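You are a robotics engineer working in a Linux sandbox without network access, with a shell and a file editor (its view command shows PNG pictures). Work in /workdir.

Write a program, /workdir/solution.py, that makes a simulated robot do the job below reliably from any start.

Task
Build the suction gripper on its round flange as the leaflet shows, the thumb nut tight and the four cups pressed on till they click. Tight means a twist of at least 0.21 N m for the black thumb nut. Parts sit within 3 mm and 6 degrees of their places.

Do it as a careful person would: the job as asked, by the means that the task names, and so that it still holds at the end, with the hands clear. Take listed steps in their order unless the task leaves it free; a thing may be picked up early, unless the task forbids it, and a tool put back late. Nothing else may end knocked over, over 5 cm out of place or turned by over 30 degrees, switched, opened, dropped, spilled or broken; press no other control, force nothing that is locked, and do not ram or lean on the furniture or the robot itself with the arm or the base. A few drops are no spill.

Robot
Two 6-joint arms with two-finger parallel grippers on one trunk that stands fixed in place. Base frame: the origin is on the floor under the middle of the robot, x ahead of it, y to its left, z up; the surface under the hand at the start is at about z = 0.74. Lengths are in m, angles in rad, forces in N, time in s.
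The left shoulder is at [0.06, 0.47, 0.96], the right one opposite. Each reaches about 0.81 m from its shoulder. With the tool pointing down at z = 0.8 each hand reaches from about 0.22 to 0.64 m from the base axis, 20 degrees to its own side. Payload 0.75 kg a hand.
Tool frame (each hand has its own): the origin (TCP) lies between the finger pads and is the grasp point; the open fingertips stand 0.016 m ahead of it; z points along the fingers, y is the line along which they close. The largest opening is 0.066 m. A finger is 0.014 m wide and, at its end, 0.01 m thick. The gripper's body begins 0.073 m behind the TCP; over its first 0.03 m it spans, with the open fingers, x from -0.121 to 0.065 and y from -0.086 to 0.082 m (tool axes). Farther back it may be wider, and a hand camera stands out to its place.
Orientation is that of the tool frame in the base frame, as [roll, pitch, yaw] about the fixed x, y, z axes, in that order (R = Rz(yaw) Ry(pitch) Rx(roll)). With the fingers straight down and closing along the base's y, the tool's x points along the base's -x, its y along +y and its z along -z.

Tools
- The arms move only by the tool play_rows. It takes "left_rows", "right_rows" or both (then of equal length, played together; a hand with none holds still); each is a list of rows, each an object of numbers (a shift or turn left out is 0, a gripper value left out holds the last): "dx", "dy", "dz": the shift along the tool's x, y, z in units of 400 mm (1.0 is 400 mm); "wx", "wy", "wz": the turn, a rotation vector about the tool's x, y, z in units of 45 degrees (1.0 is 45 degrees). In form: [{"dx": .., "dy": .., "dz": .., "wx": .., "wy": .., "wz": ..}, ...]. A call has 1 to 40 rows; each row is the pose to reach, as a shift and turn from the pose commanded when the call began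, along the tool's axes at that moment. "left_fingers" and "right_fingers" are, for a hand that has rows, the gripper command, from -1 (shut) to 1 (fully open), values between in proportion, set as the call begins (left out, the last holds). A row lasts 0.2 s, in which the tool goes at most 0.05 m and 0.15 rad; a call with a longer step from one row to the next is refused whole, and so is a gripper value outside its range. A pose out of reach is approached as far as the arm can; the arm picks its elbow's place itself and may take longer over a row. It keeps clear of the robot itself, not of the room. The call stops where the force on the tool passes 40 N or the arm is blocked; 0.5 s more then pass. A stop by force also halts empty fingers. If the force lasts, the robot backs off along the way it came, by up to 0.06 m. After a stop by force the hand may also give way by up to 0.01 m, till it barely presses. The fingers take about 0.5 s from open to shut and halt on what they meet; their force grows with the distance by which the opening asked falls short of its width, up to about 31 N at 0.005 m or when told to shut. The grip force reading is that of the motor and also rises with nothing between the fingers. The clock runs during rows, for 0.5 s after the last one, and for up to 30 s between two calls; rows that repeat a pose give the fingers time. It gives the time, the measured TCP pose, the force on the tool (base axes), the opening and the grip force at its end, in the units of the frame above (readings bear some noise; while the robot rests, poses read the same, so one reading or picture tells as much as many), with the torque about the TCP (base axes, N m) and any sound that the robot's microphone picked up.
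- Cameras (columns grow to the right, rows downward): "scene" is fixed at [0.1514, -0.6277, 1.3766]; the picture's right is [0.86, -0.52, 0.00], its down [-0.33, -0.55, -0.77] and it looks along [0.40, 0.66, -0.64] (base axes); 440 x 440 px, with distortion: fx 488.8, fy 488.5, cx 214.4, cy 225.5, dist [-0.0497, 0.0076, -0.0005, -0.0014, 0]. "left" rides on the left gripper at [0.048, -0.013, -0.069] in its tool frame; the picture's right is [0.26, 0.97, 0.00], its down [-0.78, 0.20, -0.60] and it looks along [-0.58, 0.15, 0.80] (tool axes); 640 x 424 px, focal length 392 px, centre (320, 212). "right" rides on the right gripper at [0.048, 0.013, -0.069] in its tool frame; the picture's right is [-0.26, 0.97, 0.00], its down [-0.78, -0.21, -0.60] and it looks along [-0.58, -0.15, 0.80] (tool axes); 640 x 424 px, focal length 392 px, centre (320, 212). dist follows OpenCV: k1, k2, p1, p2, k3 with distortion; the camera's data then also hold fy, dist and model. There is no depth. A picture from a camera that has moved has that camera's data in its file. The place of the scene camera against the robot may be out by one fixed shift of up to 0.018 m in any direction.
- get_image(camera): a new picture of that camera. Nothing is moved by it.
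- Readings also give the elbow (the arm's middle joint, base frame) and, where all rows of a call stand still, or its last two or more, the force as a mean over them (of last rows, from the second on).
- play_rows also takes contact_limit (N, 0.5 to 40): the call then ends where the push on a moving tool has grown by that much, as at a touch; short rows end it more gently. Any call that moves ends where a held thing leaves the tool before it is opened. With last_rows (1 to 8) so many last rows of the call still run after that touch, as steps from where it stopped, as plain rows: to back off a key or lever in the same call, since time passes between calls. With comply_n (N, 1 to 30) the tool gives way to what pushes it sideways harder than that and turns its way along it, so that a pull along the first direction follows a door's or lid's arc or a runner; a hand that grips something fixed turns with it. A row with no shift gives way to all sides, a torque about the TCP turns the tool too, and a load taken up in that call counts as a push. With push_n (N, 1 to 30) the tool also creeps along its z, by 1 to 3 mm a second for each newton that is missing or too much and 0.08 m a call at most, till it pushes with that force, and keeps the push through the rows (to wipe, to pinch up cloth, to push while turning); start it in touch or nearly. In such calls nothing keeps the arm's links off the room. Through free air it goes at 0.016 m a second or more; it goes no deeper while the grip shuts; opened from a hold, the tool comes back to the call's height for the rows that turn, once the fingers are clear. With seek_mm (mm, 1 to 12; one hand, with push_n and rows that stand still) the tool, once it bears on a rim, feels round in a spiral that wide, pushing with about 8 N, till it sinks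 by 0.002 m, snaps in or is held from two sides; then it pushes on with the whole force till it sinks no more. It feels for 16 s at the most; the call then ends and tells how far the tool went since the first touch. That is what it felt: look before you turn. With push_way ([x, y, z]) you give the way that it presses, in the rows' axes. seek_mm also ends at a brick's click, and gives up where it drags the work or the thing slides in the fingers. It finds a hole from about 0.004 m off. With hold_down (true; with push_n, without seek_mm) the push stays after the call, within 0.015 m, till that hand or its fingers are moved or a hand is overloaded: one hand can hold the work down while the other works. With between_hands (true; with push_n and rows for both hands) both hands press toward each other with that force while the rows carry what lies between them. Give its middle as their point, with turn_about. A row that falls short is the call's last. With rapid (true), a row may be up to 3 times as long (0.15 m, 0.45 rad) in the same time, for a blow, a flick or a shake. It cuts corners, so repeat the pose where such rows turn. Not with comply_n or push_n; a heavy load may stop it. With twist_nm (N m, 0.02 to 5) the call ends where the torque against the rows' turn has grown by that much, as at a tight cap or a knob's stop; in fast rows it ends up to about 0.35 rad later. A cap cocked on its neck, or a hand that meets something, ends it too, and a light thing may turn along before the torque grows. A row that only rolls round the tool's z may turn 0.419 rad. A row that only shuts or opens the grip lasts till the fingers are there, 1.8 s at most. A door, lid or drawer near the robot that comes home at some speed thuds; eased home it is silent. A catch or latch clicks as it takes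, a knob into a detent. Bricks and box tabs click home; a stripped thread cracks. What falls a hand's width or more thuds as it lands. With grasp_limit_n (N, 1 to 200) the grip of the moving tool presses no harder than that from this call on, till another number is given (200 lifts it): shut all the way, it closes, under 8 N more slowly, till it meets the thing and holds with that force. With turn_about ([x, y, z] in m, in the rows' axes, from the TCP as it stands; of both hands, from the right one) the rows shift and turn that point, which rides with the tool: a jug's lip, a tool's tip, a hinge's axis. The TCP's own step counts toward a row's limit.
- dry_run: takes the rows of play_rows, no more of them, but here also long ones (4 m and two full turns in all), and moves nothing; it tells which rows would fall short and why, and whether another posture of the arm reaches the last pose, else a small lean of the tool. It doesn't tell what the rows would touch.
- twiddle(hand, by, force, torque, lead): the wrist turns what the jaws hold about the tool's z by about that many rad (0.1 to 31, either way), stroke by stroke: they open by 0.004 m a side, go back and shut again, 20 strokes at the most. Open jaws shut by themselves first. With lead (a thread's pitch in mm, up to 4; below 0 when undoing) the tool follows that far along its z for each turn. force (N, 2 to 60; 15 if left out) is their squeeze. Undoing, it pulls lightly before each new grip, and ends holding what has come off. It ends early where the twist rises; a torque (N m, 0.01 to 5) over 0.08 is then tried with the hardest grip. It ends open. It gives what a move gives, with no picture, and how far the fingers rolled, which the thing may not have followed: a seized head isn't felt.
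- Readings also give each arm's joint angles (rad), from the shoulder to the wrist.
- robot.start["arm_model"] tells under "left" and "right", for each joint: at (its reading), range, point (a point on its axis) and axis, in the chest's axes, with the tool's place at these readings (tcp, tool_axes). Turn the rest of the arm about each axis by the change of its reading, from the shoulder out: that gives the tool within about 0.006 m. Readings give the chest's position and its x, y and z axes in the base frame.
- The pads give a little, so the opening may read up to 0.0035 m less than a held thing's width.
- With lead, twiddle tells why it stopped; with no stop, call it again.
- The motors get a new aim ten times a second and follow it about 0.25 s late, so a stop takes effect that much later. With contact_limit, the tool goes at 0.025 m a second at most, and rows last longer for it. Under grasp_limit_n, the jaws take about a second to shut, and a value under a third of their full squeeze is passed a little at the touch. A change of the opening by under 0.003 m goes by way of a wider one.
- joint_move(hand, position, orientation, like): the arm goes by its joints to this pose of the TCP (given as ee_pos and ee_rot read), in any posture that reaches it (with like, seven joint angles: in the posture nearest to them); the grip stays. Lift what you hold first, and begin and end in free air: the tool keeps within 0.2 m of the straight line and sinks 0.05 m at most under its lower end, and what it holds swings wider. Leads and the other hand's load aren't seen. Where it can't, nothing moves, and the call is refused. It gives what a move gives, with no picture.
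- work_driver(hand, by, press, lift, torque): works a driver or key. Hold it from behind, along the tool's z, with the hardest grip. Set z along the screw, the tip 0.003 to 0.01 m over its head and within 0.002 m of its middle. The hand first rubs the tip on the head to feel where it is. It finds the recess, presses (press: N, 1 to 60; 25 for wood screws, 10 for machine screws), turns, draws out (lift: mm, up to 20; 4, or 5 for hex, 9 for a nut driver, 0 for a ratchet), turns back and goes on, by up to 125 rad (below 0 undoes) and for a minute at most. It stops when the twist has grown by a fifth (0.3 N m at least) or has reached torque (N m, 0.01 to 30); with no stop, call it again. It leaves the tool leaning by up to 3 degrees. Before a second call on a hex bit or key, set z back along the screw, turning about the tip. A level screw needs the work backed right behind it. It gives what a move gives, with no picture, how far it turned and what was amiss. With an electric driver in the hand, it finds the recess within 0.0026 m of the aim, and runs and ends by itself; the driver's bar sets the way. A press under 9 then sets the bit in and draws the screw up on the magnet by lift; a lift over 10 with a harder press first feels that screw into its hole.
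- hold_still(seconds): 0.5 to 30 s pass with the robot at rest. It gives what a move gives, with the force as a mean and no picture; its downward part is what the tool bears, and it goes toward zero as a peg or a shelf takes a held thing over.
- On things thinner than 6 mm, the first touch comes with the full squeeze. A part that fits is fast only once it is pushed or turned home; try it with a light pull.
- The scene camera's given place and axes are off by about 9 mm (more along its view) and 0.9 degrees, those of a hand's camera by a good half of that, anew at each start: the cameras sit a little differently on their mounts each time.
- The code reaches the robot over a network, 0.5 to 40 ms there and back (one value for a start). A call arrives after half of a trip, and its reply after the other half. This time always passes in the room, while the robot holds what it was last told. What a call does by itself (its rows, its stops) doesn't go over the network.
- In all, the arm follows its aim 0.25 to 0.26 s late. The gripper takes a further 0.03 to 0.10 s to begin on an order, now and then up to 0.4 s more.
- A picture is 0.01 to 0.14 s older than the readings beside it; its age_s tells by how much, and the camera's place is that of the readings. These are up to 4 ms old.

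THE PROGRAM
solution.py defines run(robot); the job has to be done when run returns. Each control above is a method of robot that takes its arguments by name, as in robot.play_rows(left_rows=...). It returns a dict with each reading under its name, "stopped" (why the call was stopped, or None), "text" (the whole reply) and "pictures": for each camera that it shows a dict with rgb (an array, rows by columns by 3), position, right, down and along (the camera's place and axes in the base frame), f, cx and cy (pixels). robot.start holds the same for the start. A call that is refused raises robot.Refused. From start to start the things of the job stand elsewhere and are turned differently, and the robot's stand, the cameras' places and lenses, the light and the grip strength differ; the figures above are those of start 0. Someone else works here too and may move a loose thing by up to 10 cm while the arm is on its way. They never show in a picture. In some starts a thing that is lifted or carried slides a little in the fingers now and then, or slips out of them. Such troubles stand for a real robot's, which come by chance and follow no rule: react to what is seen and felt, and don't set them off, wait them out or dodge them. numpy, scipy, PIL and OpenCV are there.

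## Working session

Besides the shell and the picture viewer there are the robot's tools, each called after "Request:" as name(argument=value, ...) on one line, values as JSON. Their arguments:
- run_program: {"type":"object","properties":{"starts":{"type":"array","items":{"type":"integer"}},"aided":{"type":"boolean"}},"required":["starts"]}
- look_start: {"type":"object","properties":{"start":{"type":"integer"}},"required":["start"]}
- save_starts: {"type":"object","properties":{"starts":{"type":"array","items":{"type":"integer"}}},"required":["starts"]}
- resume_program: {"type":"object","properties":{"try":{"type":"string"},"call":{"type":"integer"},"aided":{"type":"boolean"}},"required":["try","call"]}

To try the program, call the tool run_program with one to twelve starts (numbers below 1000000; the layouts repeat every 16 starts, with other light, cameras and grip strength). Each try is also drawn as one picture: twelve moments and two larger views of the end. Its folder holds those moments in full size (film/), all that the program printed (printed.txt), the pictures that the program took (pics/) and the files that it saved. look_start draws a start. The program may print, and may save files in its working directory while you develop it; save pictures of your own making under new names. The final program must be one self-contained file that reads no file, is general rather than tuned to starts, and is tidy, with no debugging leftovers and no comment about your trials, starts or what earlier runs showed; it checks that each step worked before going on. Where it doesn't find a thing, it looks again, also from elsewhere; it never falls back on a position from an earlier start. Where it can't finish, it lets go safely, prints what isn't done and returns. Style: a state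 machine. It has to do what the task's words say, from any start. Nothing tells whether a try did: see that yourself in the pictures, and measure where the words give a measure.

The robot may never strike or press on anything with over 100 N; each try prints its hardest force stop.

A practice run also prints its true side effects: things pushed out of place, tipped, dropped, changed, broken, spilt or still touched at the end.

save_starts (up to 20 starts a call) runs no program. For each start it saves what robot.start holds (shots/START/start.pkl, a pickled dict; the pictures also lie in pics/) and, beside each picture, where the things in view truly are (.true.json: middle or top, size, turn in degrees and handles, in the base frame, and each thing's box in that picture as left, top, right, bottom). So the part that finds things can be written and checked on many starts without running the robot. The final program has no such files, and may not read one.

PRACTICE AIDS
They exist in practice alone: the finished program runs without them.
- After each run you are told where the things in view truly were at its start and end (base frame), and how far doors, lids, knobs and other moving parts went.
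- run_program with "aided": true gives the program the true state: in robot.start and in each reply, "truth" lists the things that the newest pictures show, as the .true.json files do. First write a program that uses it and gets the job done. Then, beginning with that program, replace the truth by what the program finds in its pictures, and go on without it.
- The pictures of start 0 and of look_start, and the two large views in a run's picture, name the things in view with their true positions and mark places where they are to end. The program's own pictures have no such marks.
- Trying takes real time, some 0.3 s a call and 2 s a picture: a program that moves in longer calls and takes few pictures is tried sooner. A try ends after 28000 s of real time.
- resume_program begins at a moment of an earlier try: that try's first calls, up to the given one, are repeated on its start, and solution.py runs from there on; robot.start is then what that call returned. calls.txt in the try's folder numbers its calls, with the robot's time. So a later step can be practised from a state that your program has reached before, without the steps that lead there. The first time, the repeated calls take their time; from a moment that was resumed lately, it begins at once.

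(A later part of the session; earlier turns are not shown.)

```bash
cd /workdir && wc -l src/*.py dev/*.py && cat src/f_arm.py
```

```text
   150 src/a_math.py
   208 src/b_shapes.py
   243 src/c_view.py
   213 src/f_arm.py
   352 src/g_scene.py
   388 src/h_plan.py
   497 src/k_job.py
    90 dev/ba.py
    69 dev/ba2.py
    12 dev/c1.py
     8 dev/c2.py
   132 dev/core.py
    26 dev/cov.py
    11 dev/crop.py
     6 dev/crop2.py
    16 dev/f1.py
    33 dev/f2.py
    15 dev/fr1.py
     9 dev/fr2.py
    15 dev/fr3.py
    13 dev/fr4.py
    92 dev/geo.py
    32 dev/k2.py
    28 dev/k3.py
    11 dev/k4.py
    33 dev/kfit.py
    26 dev/kin0.py
    29 dev/m1.py
    18 dev/maps.py
     8 dev/mk.py
    35 dev/p1.py
    26 dev/s1.py
     7 dev/s2.py
    15 dev/sheet.py
     5 dev/snaps.py
    12 dev/t1.py
    16 dev/t2.py
     4 dev/wrap.py
    57 dev/x1.py
    44 dev/x2.py
    65 dev/xlib.py
     8 dev/z1.py
    14 dev/z2.py
    15 dev/z3.py
    12 dev/zoom.py
  3118 total

# ---------------------------------------------------------------- arms

# Spread of an arm's errors: base shift, base tilt, joint zeros, camera shift, camera turn.
ERROR_SPREAD = np.r_[6, 5, 2, np.radians([0.35, 0.35, 1.2, 0.15, 0.15, 3.5, 2.5, 1.5]),
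                     7, 5, 7, np.radians([0.6, 0.6, 0.7])]
# How far each joint's aim has to lead it when it turns back, stands and turns on; and the misses not worth a move.
LEADS = np.array([[-3.3, -36, -12, -3, -4.5, -3.3], [0, -12, -3, 0, 0, 0], [3.3, -2, 3, 3, 4, 3.3]]) / 1000
NEAR_ENOUGH = np.array([1.2, 1.5, 1.5, 1, 1, 3]) / 1000
WIDEST = 66.0
PRESSING = 8.0      # an upward force beyond this is not the joints' friction


class Arm:
    """One arm, moved in true coordinates by way of its calibration."""

    def __init__(self, robot, side):
        self.robot, self.side = robot, side
        self.reply = robot.start
        self.errors = np.zeros(len(ERROR_SPREAD))
        self.expected = self.errors.copy()              # what is known of them before any part is seen
        self.certainty = np.diag(ERROR_SPREAD ** -2)
        self.white = np.full(3, 130.0)
        self.aim = self.joints      # the joint angles last commanded, as far as they are known
        self.clicks = 0             # how many were heard while this arm moved
        picture = robot.start["pictures"][side]
        u, _, v = np.linalg.svd(np.c_[picture["right"], picture["down"], picture["along"]])
        self.given_mount = inv(read_pose(robot.start, side)) @ pose(u @ v, np.array(picture["position"]) * 1000)

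    # calibration

    def base(self, errors):
        R, shoulder = rot(np.r_[errors[3:5], 0]), SHOULDER[self.side]
        return pose(R, shoulder + errors[:3] - R @ shoulder)

    def tool_at(self, joints, errors=None):
        errors = self.errors if errors is None else errors
        return self.base(errors) @ forward(self.side, joints + errors[5:11])

    def mount(self, errors=None):
        return nudged(self.given_mount, (self.errors if errors is None else errors)[11:])

    def sensitivity(self, joints):
        """How the camera's pose changes with each of the errors."""
        camera, steps = self.tool_at(joints) @ self.mount(), ERROR_SPREAD * 1e-3
        return np.array([gap(camera, self.tool_at(joints, e) @ self.mount(e))
                         for e in self.errors + np.diag(steps)]).T / steps

    def joints_for(self, T):
        return inverse(self.side, inv(self.base(self.errors)) @ T) - self.errors[5:11]

    def slack(self, T):
        """How far the pose keeps the joints from their limits and the arm from being straight."""
        q = self.joints_for(T)
        return min((q - JOINT_LOW).min(), (JOINT_HIGH - q).min(), q[2] - 0.3, q[4] - 0.15)

    def facing(self, p, lean=0.0, roll=0.0):
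        """The pose at p that leans away from the shoulder; at roll 0 the camera is on the shoulder's side."""
        return pose(rot_z(heading(np.asarray(p) - SHOULDER[self.side])) @ rot_y(-lean) @ rot_z(roll) @ DOWN, p)

    # readings

    @property
    def joints(self):
        return inverse(self.side, read_pose(self.reply, self.side))

    @property
    def tool(self):
        return self.tool_at(self.joints)

    @property
    def opening(self):
        return self.reply[self.side + "_gripper_width"] * 1000

    @property
    def force(self):
        return np.array(self.reply[self.side + "_ft_force"])

    @property
    def torque(self):
        return np.array(self.reply[self.side + "_wrist_torque"])

    # motion

    def play(self, path, opening=None, **options):
        """Plays joint aims as rows. Returns False if a touch or a limit ended them early."""
        options = dict(options)
        if opening is not None:
            options[self.side + "_fingers"] = float(np.clip(2 * opening / WIDEST - 1, -1, 1))
        path = self.fill(path)
        while len(path):
            start, rows = inv(forward(self.side, self.aim)), []
            for q in path[:40]:
                step = start @ forward(self.side, q)
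                turn = rotvec(step[:3, :3])
                if rows and norm(turn) > 2.7:
                    break
                rows.append(dict(zip(("dx", "dy", "dz", "wx", "wy", "wz"),
                                     np.r_[step[:3, 3] / 400, turn / deg(45)].tolist())))
            self.reply = self.robot.play_rows(**{self.side + "_rows": rows}, **options)
            self.clicks += any(sound in self.reply["text"].partition("heard:")[2] for sound in ("snap", "click"))
            if self.reply["stopped"] or "is now the measured" in self.reply["text"]:
                self.aim = self.joints
                return False
            self.aim, path = np.array(path[len(rows) - 1]), path[len(rows):]
        return True

    def fill(self, path):
        """The path with further aims put in wherever a step is too long for one row."""
        filled = [self.aim]
        for q in path:
            last = filled[-1]
            step = gap(forward(self.side, last), forward(self.side, q))
            count = math.ceil(max(norm(step[:3]) / 46, norm(step[3:]) / 0.14, 1))
            filled += [last + (q - last) * (k + 1) / count for k in range(count)]
        return filled[1:]

    def straight(self, start, end, pace=40.0):
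        """Joint aims that take the TCP along a straight line, at most pace mm a row."""
        A, B = self.tool_at(start), self.tool_at(end)
        swing = rotvec(turn_onto(A[:3, 2], B[:3, 2]))
        turn = norm(swing) + abs(end[5] - start[5]) + abs(end[0] - start[0]) + abs(end[3] - start[3])
        count = math.ceil(max(norm(B[:3, 3] - A[:3, 3]) / pace, turn / 0.13, 1))
        path = []
        for u in np.arange(1, count + 1) / count:
            q = self.joints_for(pose(rot(swing * u) @ A[:3, :3], A[:3, 3] + (B[:3, 3] - A[:3, 3]) * u))
            path.append(np.r_[q[:5], start[5] + (end[5] - start[5]) * u])
        return path

    def follow(self, path, **options):
        """Takes the joints along the path, leading each by as much as its friction holds it back."""
        at = self.joints
        aims = []
        for q in path:
            way = (np.sign(q - at) * (np.abs(q - at) > NEAR_ENOUGH)).astype(int)
            at = np.where(way, q, at)
            aims.append(at + LEADS[way + 1, range(6)])
        if not self.play(aims + aims[-1:], **options):
            return False
        if self.force[2] < PRESSING:
            miss = self.joints - at     # it tells that the commanded pose is not quite where it was thought to be
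            self.aim = self.aim + 0.6 * np.clip(miss, -0.03, 0.03) * ((way != 0) | (np.abs(miss) > 0.003))
        return True

    def move(self, *poses, pace=40.0, **options):
        path = [self.joints]
        for T in poses:
            path += self.straight(path[-1], self.joints_for(T), pace)
        return self.follow(path[1:], **options)

    def jump(self, T):
        """Goes to a pose in free air by the joints; after that the commanded pose is known exactly."""
        self.aim = self.joints_for(T)
        T = forward(self.side, self.aim)
        angles = [math.atan2(T[2, 1], T[2, 2]), -math.asin(T[2, 0]), math.atan2(T[1, 0], T[0, 0])]
        self.reply = self.robot.joint_move(hand=self.side, position=(T[:3, 3] / 1000).tolist(), orientation=angles,
                                           like=self.reply[self.side + "_joint angles"])

    def push(self, newtons, way=-UP, rows=5, **options):
        """Creeps that way till the tool pushes with that force."""
        self.play([self.aim] * rows, push_n=newtons, push_way=(way @ self.tool[:3, :3]).tolist(), **options)
        self.aim = self.joints

    def roll(self, angle, pace, newtons, twist):
        """Rolls the hand clockwise while it pushes, at most till that twist. Returns the twist that was reached."""
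        path = [self.aim + np.r_[np.zeros(5), turn] for turn in np.linspace(0, angle, 1 + math.ceil(angle / pace))[1:]]
        free = self.play(path, push_n=newtons, twist_nm=twist)
        self.aim = self.joints
        log('   roll', free, 'q5 %.2f' % self.joints[5], 'z %.1f' % self.tool[2, 3], state(self), tail(self))  # dev
        return max(self.torque[2], 0 if free else twist)

    def grip(self, opening, rows=4):
        """Eases off whatever the tool presses on and sets the fingers."""
        self.follow([self.joints])
        self.follow([self.joints] * rows, opening=opening)

    def look(self):
        return self.view(self.robot.get_image(camera=self.side)["pictures"][self.side])

    def view(self, picture):
        view = View(picture, self.side, self.joints, self.opening)
        white = view.mat_white()
        view.white = self.white = self.white if white is None else white
        self.place(view)
        return view

    def place(self, view):
        view.tool = self.tool_at(view.joints)
        view.camera = view.tool @ self.mount()
        view.cover_fingers()
        view.camera = nudged(view.camera, view.slip)

    def find_mount(self, views):
        """Places the camera on the hand by the fully open fingers, which alone stay sharp in the mean picture."""
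        mean = np.mean([view.rgb for view in views], 0).astype(np.uint8)
        view = View(dict(self.robot.start["pictures"][self.side], rgb=mean), self.side, self.joints, WIDEST)
        view.camera, tool = self.given_mount, np.eye(4)
        fingers = both_fingers(FINGER_EDGES, WIDEST)
        edges = np.vstack(fingers)
        uv, normals = view.trace(edges, tool)
        shifts = np.repeat([view.best_shift(finger, tool, 60)[1] for finger in fingers], len(FINGER_EDGES), 0)
        match = Match(edges[:, :3], uv + shifts, normals, len(edges))
        prior = np.diag(ERROR_SPREAD[11:] ** -2)
        for reach in (60, 60, 12, 8, 5, 3, 2, 2):
            if reach < 60:
                match = view.match(edges, tool, reach)
            H, b = view.equations(match, tool, reach / 4)
            A = -carry(view.eye, np.zeros(3))
            self.errors[11:] -= np.linalg.solve(A.T @ H @ A + prior, A.T @ b + prior @ self.errors[11:])
            view.camera = self.mount()
        self.expected = self.errors.copy()
        self.certainty[11:, 11:] += A.T @ H @ A
```

```bash
cd /workdir && cat src/k_job.py
```

```text
# ---------------------------------------------------------------- the job

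# Where the left hand looks from (x, y, z, lean and roll in degrees); the right one mirrors it.
ROUNDS = [[(270, 320, 940, -15, 30), (280, 360, 920, -20, -45), (380, 230, 960, 5, -95), (470, 310, 900, -20, 30),
           (420, 120, 920, -20, 30), (500, 40, 930, 25, 105), (270, 30, 930, -15, -15)],
          [(300, 380, 960, -10, 100), (330, 300, 950, -5, -150), (450, 330, 930, -10, -30), (520, 220, 920, 0, 0),
           (400, 160, 950, 0, 150), (440, 50, 920, 5, -40), (320, 80, 940, 0, -120)]]
PARK = (300, 400, 1000, 0, 0)
SLIDES = np.array([(x, 0, z) for x in np.arange(-4.0, 5) for z in np.arange(-8.0, 11)])    # of a thing in the fingers
MOST_ERRANDS = 14   # for one seat
STROKE = 5.4        # how far the hand rolls with the nut in one grip
SNUG, TIGHT = 0.17, 0.3     # twists in N m as they are read, which is some 0.04 more than reaches the nut


class Job:
    """The state machine. Each state is a method that does one step, checks it and returns the next state."""

    def __init__(self, robot):
        self.robot = robot
        self.arms = {side: Arm(robot, side) for side in SHOULDER}
        self.scene = Scene(self.arms)
        self.planner = Planner(self.scene)
        self.seats = leaflet()
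        self.errand = Errand()
        self.goal = Stance()        # where the held thing is to go
        self.hold = None            # its pose in the tool frame, as last measured
        self.gripped = None         # and as the fingers shut on it
        self.width = 0.0
        self.tries = 0              # to put it in its seat
        self.moves = Counter()      # how often each thing was put elsewhere on the table
        self.last_seen = None       # where a missing thing was
        self.searches = 0
        self.trouble = None

    def run(self):
        state = self.survey
        while state:
            log("==", state.__name__, self.robot.n, 't %.0f' % self.robot.t)  # dev
            state = state()

    @property
    def arm(self):
        return self.errand.arm

    @property
    def thing(self):
        return self.errand.thing

    @property
    def flange(self):
        return self.scene.all("flange")[0]

    def loose(self, kind):
        return [thing for thing in self.scene.all(kind) if thing not in self.flange.group]

    # moving and looking

    def station(self, arm, x, y, z, lean, roll):
        side = 1 if arm.side == "left" else -1
        return arm.facing((x, side * y, z), deg(lean), deg(side * roll))

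    def fly(self, arm, T, opening=None):
        """Takes the hand to T over the things. Returns whether it got there, and with what it held."""
        for _ in range(3):
            arrived = arm.move(*self.planner.way(arm, T), opening=opening)
            if not arrived: log('  flight stopped', arm.reply['stopped'], state(arm))  # dev
            if arrived or self.slipped():
                return arrived and not self.slipped()
        return False

    def park(self, arm):
        T = self.station(arm, *PARK)
        if norm(gap(arm.tool, T)[:3]) > 40:
            self.fly(arm, T)

    def travel(self, arm, T, opening=None):
        for other in self.arms.values():
            if other is not arm:
                self.park(other)
        return self.fly(arm, T, opening)

    def slipped(self):
        return self.hold is not None and abs(self.arm.opening - self.width) > 2.5

    def look(self, arm):
        """A picture. If that hand holds a thing, it is measured in the fingers and then blanked out."""
        view = arm.look()
        if self.hold is not None and arm is self.arm:
            thing = self.thing
            thing.put(view.tool @ self.gripped)
            self.gripped = shifted(self.gripped, refit(thing, [view], thing.group, SLIDES, IN_HAND, view.tool[:3, :3]))
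            log('  in hand', gap(self.gripped, inv(view.tool) @ thing.pose), 'w %.1f' % arm.opening)  # dev
            self.hold = inv(view.tool) @ thing.pose
            keep(view, self.scene.things + thing.group)  # dev
            view.cover(thing.group)
        return view

    def look_round(self, stations):
        views = []
        for arm in self.arms.values():
            for station in stations:
                self.travel(arm, self.station(arm, *station), None if self.hold is not None else WIDEST)
                views.append(self.look(arm))
        return views

    def look_at(self, target, distance=270.0, arm=None):
        """Views of a place from three sides."""
        arm = arm or min(self.arms.values(), key=lambda arm: reach_of(arm, target[:2]))
        views = []
        for roll in (-70, 0, 70):
            self.travel(arm, self.planner.viewpoint(arm, target, deg(roll), distance),
                        None if self.hold is not None else WIDEST)
            views.append(self.look(arm))
        return views

    def lose(self, thing):
        if thing in self.scene.things:
            self.scene.things.remove(thing)
        self.last_seen = np.r_[thing.middle[:2], TABLE]
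        self.searches = 0
        return self.find

    def let_go(self, opening):
        """Opens the fingers and draws them back."""
        self.arm.grip(opening)
        self.hold = None
        for distance in (15, 45):
            self.arm.move(backed(self.arm.tool, distance), pace=15)

    # states: finding things and planning

    def survey(self):
        views = [arm.view(self.robot.start["pictures"][side]) for side, arm in self.arms.items()]
        for arm in self.arms.values():
            arm.jump(self.station(arm, *PARK))
        self.scene.study(views + self.look_round(ROUNDS[0]))
        for t in self.scene.things: log('  ', t.kind, t.middle.round(1), 'lean %.0f' % math.degrees(lean_of(t.pose)))  # dev
        self.searches = 2
        return self.find if self.scene.missing() else self.choose

    def find(self):
        """Looks for what is missing: near where it was, then all over the table, then from other sides."""
        views = self.look_round(ROUNDS[(self.searches - 1) % 2]) if self.searches else self.look_at(self.last_seen)
        self.searches += 1
        for kind in self.scene.missing():
            self.scene.search(kind, views)
            for t in self.scene.all(kind): log('   found', t.kind, t.middle.round(1), 'lean %.0f' % math.degrees(lean_of(t.pose)))  # dev
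        for v in views: keep(v, self.scene.things)  # dev
        return self.find if self.scene.missing() and self.searches < 4 else self.choose

    def choose(self):
        """Picks the next step of the leaflet and an errand that serves it."""
        seat = next((seat for seat in self.seats if not seat.fast), None)
        if seat is None:
            return self.inspect
        seat.tries += 1
        if not self.scene.all("flange") or not (seat.part or self.loose(seat.kind)):
            return self.give_up("a part is nowhere to be seen")
        if seat.tries > MOST_ERRANDS:
            return self.give_up(f"the {seat.kind} would not go on")
        dump(self)  # dev
        self.errand = self.plan(seat)
        log('  errand', desc(self.errand))  # dev
        if self.errand.cost < math.inf:
            return self.approach
        if seat.part:
            arm = min(self.arms.values(), key=lambda arm: reach_of(arm, seat.part.middle[:2]))
            self.errand, self.tries = Errand(arm=arm, thing=seat.part, seat=seat), 0
            return self.screw
        return self.give_up(f"no hand can take the {seat.kind} to its place")

    def plan(self, seat):
        planner, errand = self.planner, Errand()
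        if not self.flange.riders and not self.moves[self.flange]:
            errand = planner.move_flange([part for kind in GRASPS for part in self.loose(kind)])
        if errand.cost < math.inf or seat.part:
            return errand
        things = self.loose(seat.kind)
        seats = [other for other in self.seats if other.kind == seat.kind and not other.part]
        errand = planner.direct(things, seats)
        for worth_it, extra, helps in ((EASY, 1, [lambda thing: planner.bring(thing, seats)]),
                                       (HARD, EASY, [planner.make_room, planner.shove,
                                                     lambda thing: planner.move_flange([thing], HARD)])):
            for find_help, thing in product(helps if errand.cost > worth_it else (), things):
                other = find_help(thing)
                log('    so far', desc(errand), '| other', desc(other))  # dev
                errand = cheapest([errand, replace(other, cost=other.cost + extra + 6 * self.moves[other.thing])])
        return errand

    # states: taking a thing

    def approach(self):
        """Brings the hand over the thing and looks till that is seen to lie still."""
        arm, thing, take = self.arm, self.thing, self.errand.take
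        if take.thing is not None and not thing.riders:
            thing.pose = take.thing
        planned, offset = thing.middle, inv(thing.pose) @ take.tool
        for distance in (60, 30, 28, 26):
            if not self.travel(arm, backed(take.tool, distance), take.opening if self.errand.grasp else WIDEST):
                break
            before = thing.middle
            view = self.look(arm)
            there = self.scene.track(thing, [view])
            log('  seen', there, (thing.middle - before).round(1), 'sup %.2f' % support(thing, [view], self.scene.things)[0]); keep(view, self.scene.things)  # dev
            if not there:
                return self.lose(thing)
            if norm(thing.middle - planned) > 5:
                break
            take.tool, take.thing = self.planner.over_floor(thing.pose @ offset, take.opening)[0], thing.pose
            if distance < 60 and norm(thing.middle - before) < 1.5:
                return self.grasp if self.errand.grasp else self.shove
        return self.choose

    def lower(self, T, steps, way):
        """Brings the hand down to T along that way, in steps that take up its errors. Returns how far it is short."""
        arm = self.arm
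        for distance in steps + (0, 0, 0):
            short = gap(arm.tool, T)[:3] @ way
            if distance == 0 and (short < 1 or arm.force[2] > PRESSING):
                break
            if not arm.move(shifted(T, -distance * way), pace=8):
                return math.inf
            log('    down', distance, err(arm, shifted(T, -distance * way)), 'fz %.1f' % arm.force[2])  # dev
        return gap(arm.tool, T)[:3] @ way

    def grasp(self):
        arm, thing, take, grasp = self.arm, self.thing, self.errand.take, self.errand.grasp
        if self.lower(take.tool, (10, 3), take.tool[:3, 2]) < grasp.give:
            arm.grip(0)
            log('  shut', err(arm, take.tool), state(arm))  # dev
            if grasp.fits(arm.opening):
                planned, found = inv(take.tool) @ thing.pose, inv(arm.tool) @ thing.pose
                self.hold = self.gripped = shifted(planned, (found - planned)[:3, 3] * (1, 0, 1))
                self.width, self.tries = arm.opening, 0
                self.scene.things = [other for other in self.scene.things if other not in thing.group]
                return self.lift
        self.let_go(take.opening)
        return self.lose(thing)

    def lift(self):
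        arm = self.arm
        for height in (20, 40):
            if not self.slipped():
                arm.move(drawn_in(arm, shifted(arm.tool, UP * height), FARTHEST_WRIST), pace=height / 2)
        if self.slipped():
            return self.recover
        self.look(arm)
        return self.aim

    def aim(self):
        """Works out how the hand is to bring the thing where it goes, as it now holds it."""
        arm, errand = self.arm, self.errand
        grasp = replace(errand.grasp, hold=self.hold)
        if errand.seat:
            self.goal = self.planner.mounting(arm, self.thing, grasp, errand.seat)
        else:
            self.goal = self.planner.leaving(arm, self.thing, grasp, errand.spot, errand.tilt)
        if self.goal.tool is None:
            return self.put_back
        return self.align if errand.seat else self.set_down

    def shove(self):
        arm, start = self.arm, self.errand.take.tool
        self.moves[self.thing] += 1
        arm.grip(0)
        if self.lower(start, (10, 3), start[:3, 2]) < 3:
            for xy in np.linspace(start[:2, 3], self.errand.spot, 5)[1:]:
                if not arm.move(pose(start[:3, :3], np.r_[xy, start[2, 3]]), pace=5, contact_limit=15):
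                    break
                log('    shove', err(arm, pose(start[:3, :3], np.r_[xy, start[2, 3]])), state(arm))  # dev
        arm.move(backed(arm.tool, 60), pace=15)
        return self.lose(self.thing)

    def recover(self):
        """The thing has left the fingers, or has turned in them."""
        arm, thing = self.arm, self.thing
        log('  slipped', state(arm))  # dev
        thing.put(arm.tool @ self.hold)
        if arm.opening > 2:
            self.width = arm.opening
            return self.put_back
        self.hold = None
        return self.lose(thing)

    # states: putting it down

    def put_back(self):
        self.goal = self.errand.take
        return self.set_down

    def set_down(self):
        arm, thing, goal = self.arm, self.thing, self.goal
        self.moves[thing] += 1
        if not self.travel(arm, shifted(goal.thing @ inv(self.hold), UP * 30)) and self.slipped():
            return self.recover
        self.look(arm)
        self.lower(self.planner.over_floor(goal.thing @ inv(self.hold), self.width)[0], (10, 3), -UP)
        thing.put(pose(goal.thing[:3, :3], np.r_[(arm.tool @ self.hold)[:2, 3], goal.thing[2, 3]]))
        thing.tipped = lean_of(thing.pose) > 0.05
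        self.scene.things += thing.group
        self.let_go(goal.opening)
        view = self.look(arm)
        before = thing.middle  # dev
        there = self.scene.track(thing, [view])
        log('  set down', there, (thing.middle - before).round(1), 'sup %.2f' % support(thing, [view], self.scene.things)[0]); keep(view, self.scene.things)  # dev
        return self.choose if there and not thing.tipped else self.lose(thing)

    # states: mounting it

    def over_seat(self, height):
        """The pose of the hand that has the held part this high above its seat."""
        seat = self.planner.seat_pose(self.errand.seat)
        turn = heading(self.goal.thing[:3, 0]) - heading(seat[:3, 0])
        turn -= wrap(turn, math.pi) if self.thing.shape.period else 0
        return shifted(seat, UP * height) @ pose(rot_z(turn)) @ inv(self.hold)

    def shortfall(self):
        return (self.arm.tool @ self.hold)[2, 3] - self.planner.seat_pose(self.errand.seat)[2, 3]

    def sight_base(self, view):
        """Finds the flange again, with all that is on it; if need be from other sides. Returns whether the view showed it."""
        before = self.flange.pose  # dev
        there = self.scene.track(self.flange, [view]) and support(self.flange, [view], self.scene.things)[0] > SURE
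        log('  flange', there, gap(before, self.flange.pose)[[0, 1, 2, 5]], 'sup %.2f' % support(self.flange, [view], self.scene.things)[0])  # dev
        views = [view] if there else self.look_at(self.flange.middle, arm=self.arm)
        if not there and not self.scene.regain(self.flange, views):
            views = self.look_round(ROUNDS[0])
            self.scene.regain(self.flange, views)
        if not there: log('  regained', gap(before, self.flange.pose)[[0, 1, 2, 5]], 'sup %.2f' % support(self.flange, views, self.scene.things)[0])  # dev
        self.scene.fit_frame(views)
        return there

    def align(self):
        """Brings the part over its seat, measuring both in the same pictures."""
        arm, seat = self.arm, self.errand.seat
        self.tries += 1
        if self.tries > 6:
            return self.put_back
        for height in (35, 14):
            if not self.travel(arm, self.over_seat(seat.entry + height)):
                return self.recover if self.slipped() else self.align
            if not self.sight_base(self.look(arm)):
                return self.aim
        return self.insert

    def hover(self):
        """Lowers the part till it is just over the rim, a little on the near side: a push takes the hand outward."""
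        arm, seat = self.arm, self.errand.seat
        inward = -0.6 * unit(wrist_of(arm, arm.tool) * (1, 1, 0))
        for height in (8, 4, 1.5, 1.5, 1.5, 1.5):
            goal = shifted(self.over_seat(seat.entry + height), inward)
            arm.move(goal, pace=8)
            log('    down', height, err(arm, goal, self.hold[:3, 3]), 'fz %.1f' % arm.force[2])  # dev
            if height < 2 and norm(((arm.tool - goal) @ self.hold)[:2, 3]) < 0.9:
                break

    def insert(self):
        """Lowers the part into its seat with a light push, and feels round once if it bears on a rim."""
        arm, seat = self.arm, self.errand.seat
        self.hover()
        clicks, felt, newtons = arm.clicks, False, 3

        def home():
            return arm.clicks > clicks if seat.kind == "cup" else self.shortfall() < seat.enough

        for _ in range(8):
            before = self.shortfall()
            arm.push(newtons, rows=8)
            log('  push', newtons, 'short %.1f' % self.shortfall(), err(arm, self.over_seat(0), self.hold[:3, 3]), state(arm), tail(arm))  # dev
            if seat.kind == "cup" and self.shortfall() < seat.entry - 3:
                newtons = min(newtons + 4, 16)
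            elif before - self.shortfall() < 4.5:
                if home() or felt:
                    break
                felt = True
                arm.push(3, seek_mm=2)
                log('  SEEK', 'short %.1f' % self.shortfall(), err(arm, self.over_seat(0), self.hold[:3, 3]), state(arm), tail(arm))  # dev
                if before - self.shortfall() < 4.5:
                    break
            if self.slipped() or home() and (seat.kind in ("cup", "nut") or self.shortfall() < 2):
                break
        if self.slipped():
            return self.recover
        self.look(arm)
        if home():
            return self.release
        arm.move(shifted(arm.tool, UP * (seat.entry + 10 - self.shortfall())), pace=8)
        return self.align

    def release(self):
        """Lets the part go and checks that it is in its seat."""
        arm, thing, seat = self.arm, self.thing, self.errand.seat
        shift = (arm.tool @ self.hold - self.planner.seat_pose(seat))[:3, 3] * (1, 1, 0)
        self.flange.put(shifted(self.flange.pose, shift))
        self.let_go(self.goal.opening)
        thing.pose, thing.tipped = self.planner.seat_pose(seat), False
        self.scene.things.append(thing)
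        self.flange.riders.append(thing)
        view = self.look(arm)
        self.sight_base(view)
        height = self.height_of(thing, seat, [view])
        log('  CHECK', seat.kind, height); keep(view, self.scene.things)  # dev
        if height > seat.rests:
            height = self.height_of(thing, seat, self.view_work(arm))
            log('  CHECK again', seat.kind, height)  # dev
        if height < seat.rests:
            seat.part, seat.fast = thing, seat.kind != "nut"
            return self.choose
        self.flange.riders.remove(thing)
        return self.choose if height < math.inf else self.lose(thing)

    def view_work(self, arm=None):
        views = self.look_at(self.flange.middle, 200.0, arm)
        self.scene.regain(self.flange, views)
        self.scene.fit_frame(views)
        for v in views: keep(v, self.scene.things)  # dev
        return views

    def height_of(self, part, seat, views):
        """How far above its seat the views show the part; infinite if they don't show it there."""
        part.pose = self.planner.seat_pose(seat)
        return self.scene.height_over(part, views, seat.entry + 4)

    # states: the nut

    def around_nut(self):
        """The pose for a stroke, with the hand rolled back as far as it goes."""
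        q = self.arm.joints_for(pose(None, self.planner.seat_pose(self.errand.seat)[:3, 3]) @ inv(SCREWING.hold))
        return self.arm.tool_at(np.r_[q[:5], -STROKE / 2])

    def grip_nut(self):
        """Looks at the nut and shuts the fingers on it. Returns whether they hold it."""
        arm = self.arm
        self.tries += 1
        if not (self.travel(arm, backed(self.around_nut(), 30), SCREWING.width + 16) and self.sight_base(self.look(arm))):
            return False
        if self.lower(self.around_nut(), (10, 3), -UP) < 3:
            arm.grip(0)
            log('  shut', err(arm, self.around_nut()), state(arm))  # dev
            if SCREWING.fits(arm.opening):
                return True
        self.leave_nut()
        return False

    def leave_nut(self):
        self.arm.grip(SCREWING.width + 16)
        self.arm.move(backed(self.arm.tool, 30), pace=15)

    def screw(self):
        """Turns the nut down by one stroke, or till the twist rises."""
        if self.tries > 16:
            return self.choose
        if not self.grip_nut():
            return self.screw
        free = all(self.arm.roll(STROKE / 4, 0.14, 5, SNUG) < SNUG for _ in range(4))
        self.leave_nut()
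        return self.screw if free else self.tighten

    def tighten(self):
        """Twists the nut tight, pressing the flange onto the mat so that it doesn't turn along."""
        arm, seat = self.arm, self.errand.seat
        if not self.grip_nut():
            return self.screw
        for newtons in (10, 14, 18):
            arm.push(newtons)
            log('  pushed', err(arm, self.around_nut(), np.zeros(3)), state(arm))  # dev
            twist = arm.roll(0.5, 0.05, newtons, TIGHT + 0.05)
            if twist > TIGHT:
                break
        self.leave_nut()
        height = self.height_of(seat.part, seat, self.view_work(arm))
        log('  TIGHT', twist, height)  # dev
        seat.fast = twist > TIGHT and height < 2.5
        return self.choose

    # states: the end

    def inspect(self):
        views = self.view_work()
        log('  FINAL', [(seat.kind, round(self.height_of(seat.part, seat, views), 1)) for seat in self.seats])  # dev
        return self.finish

    def give_up(self, why):
        self.trouble = why
        return self.finish

    def finish(self):
        for arm in self.arms.values():
            self.park(arm)
        undone = [seat.kind for seat in self.seats if not seat.fast]
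        print(f"Not done: {', '.join(undone)} ({self.trouble})." if undone else "The suction gripper is built.")


def run(robot):
    Job(robot).run()
```

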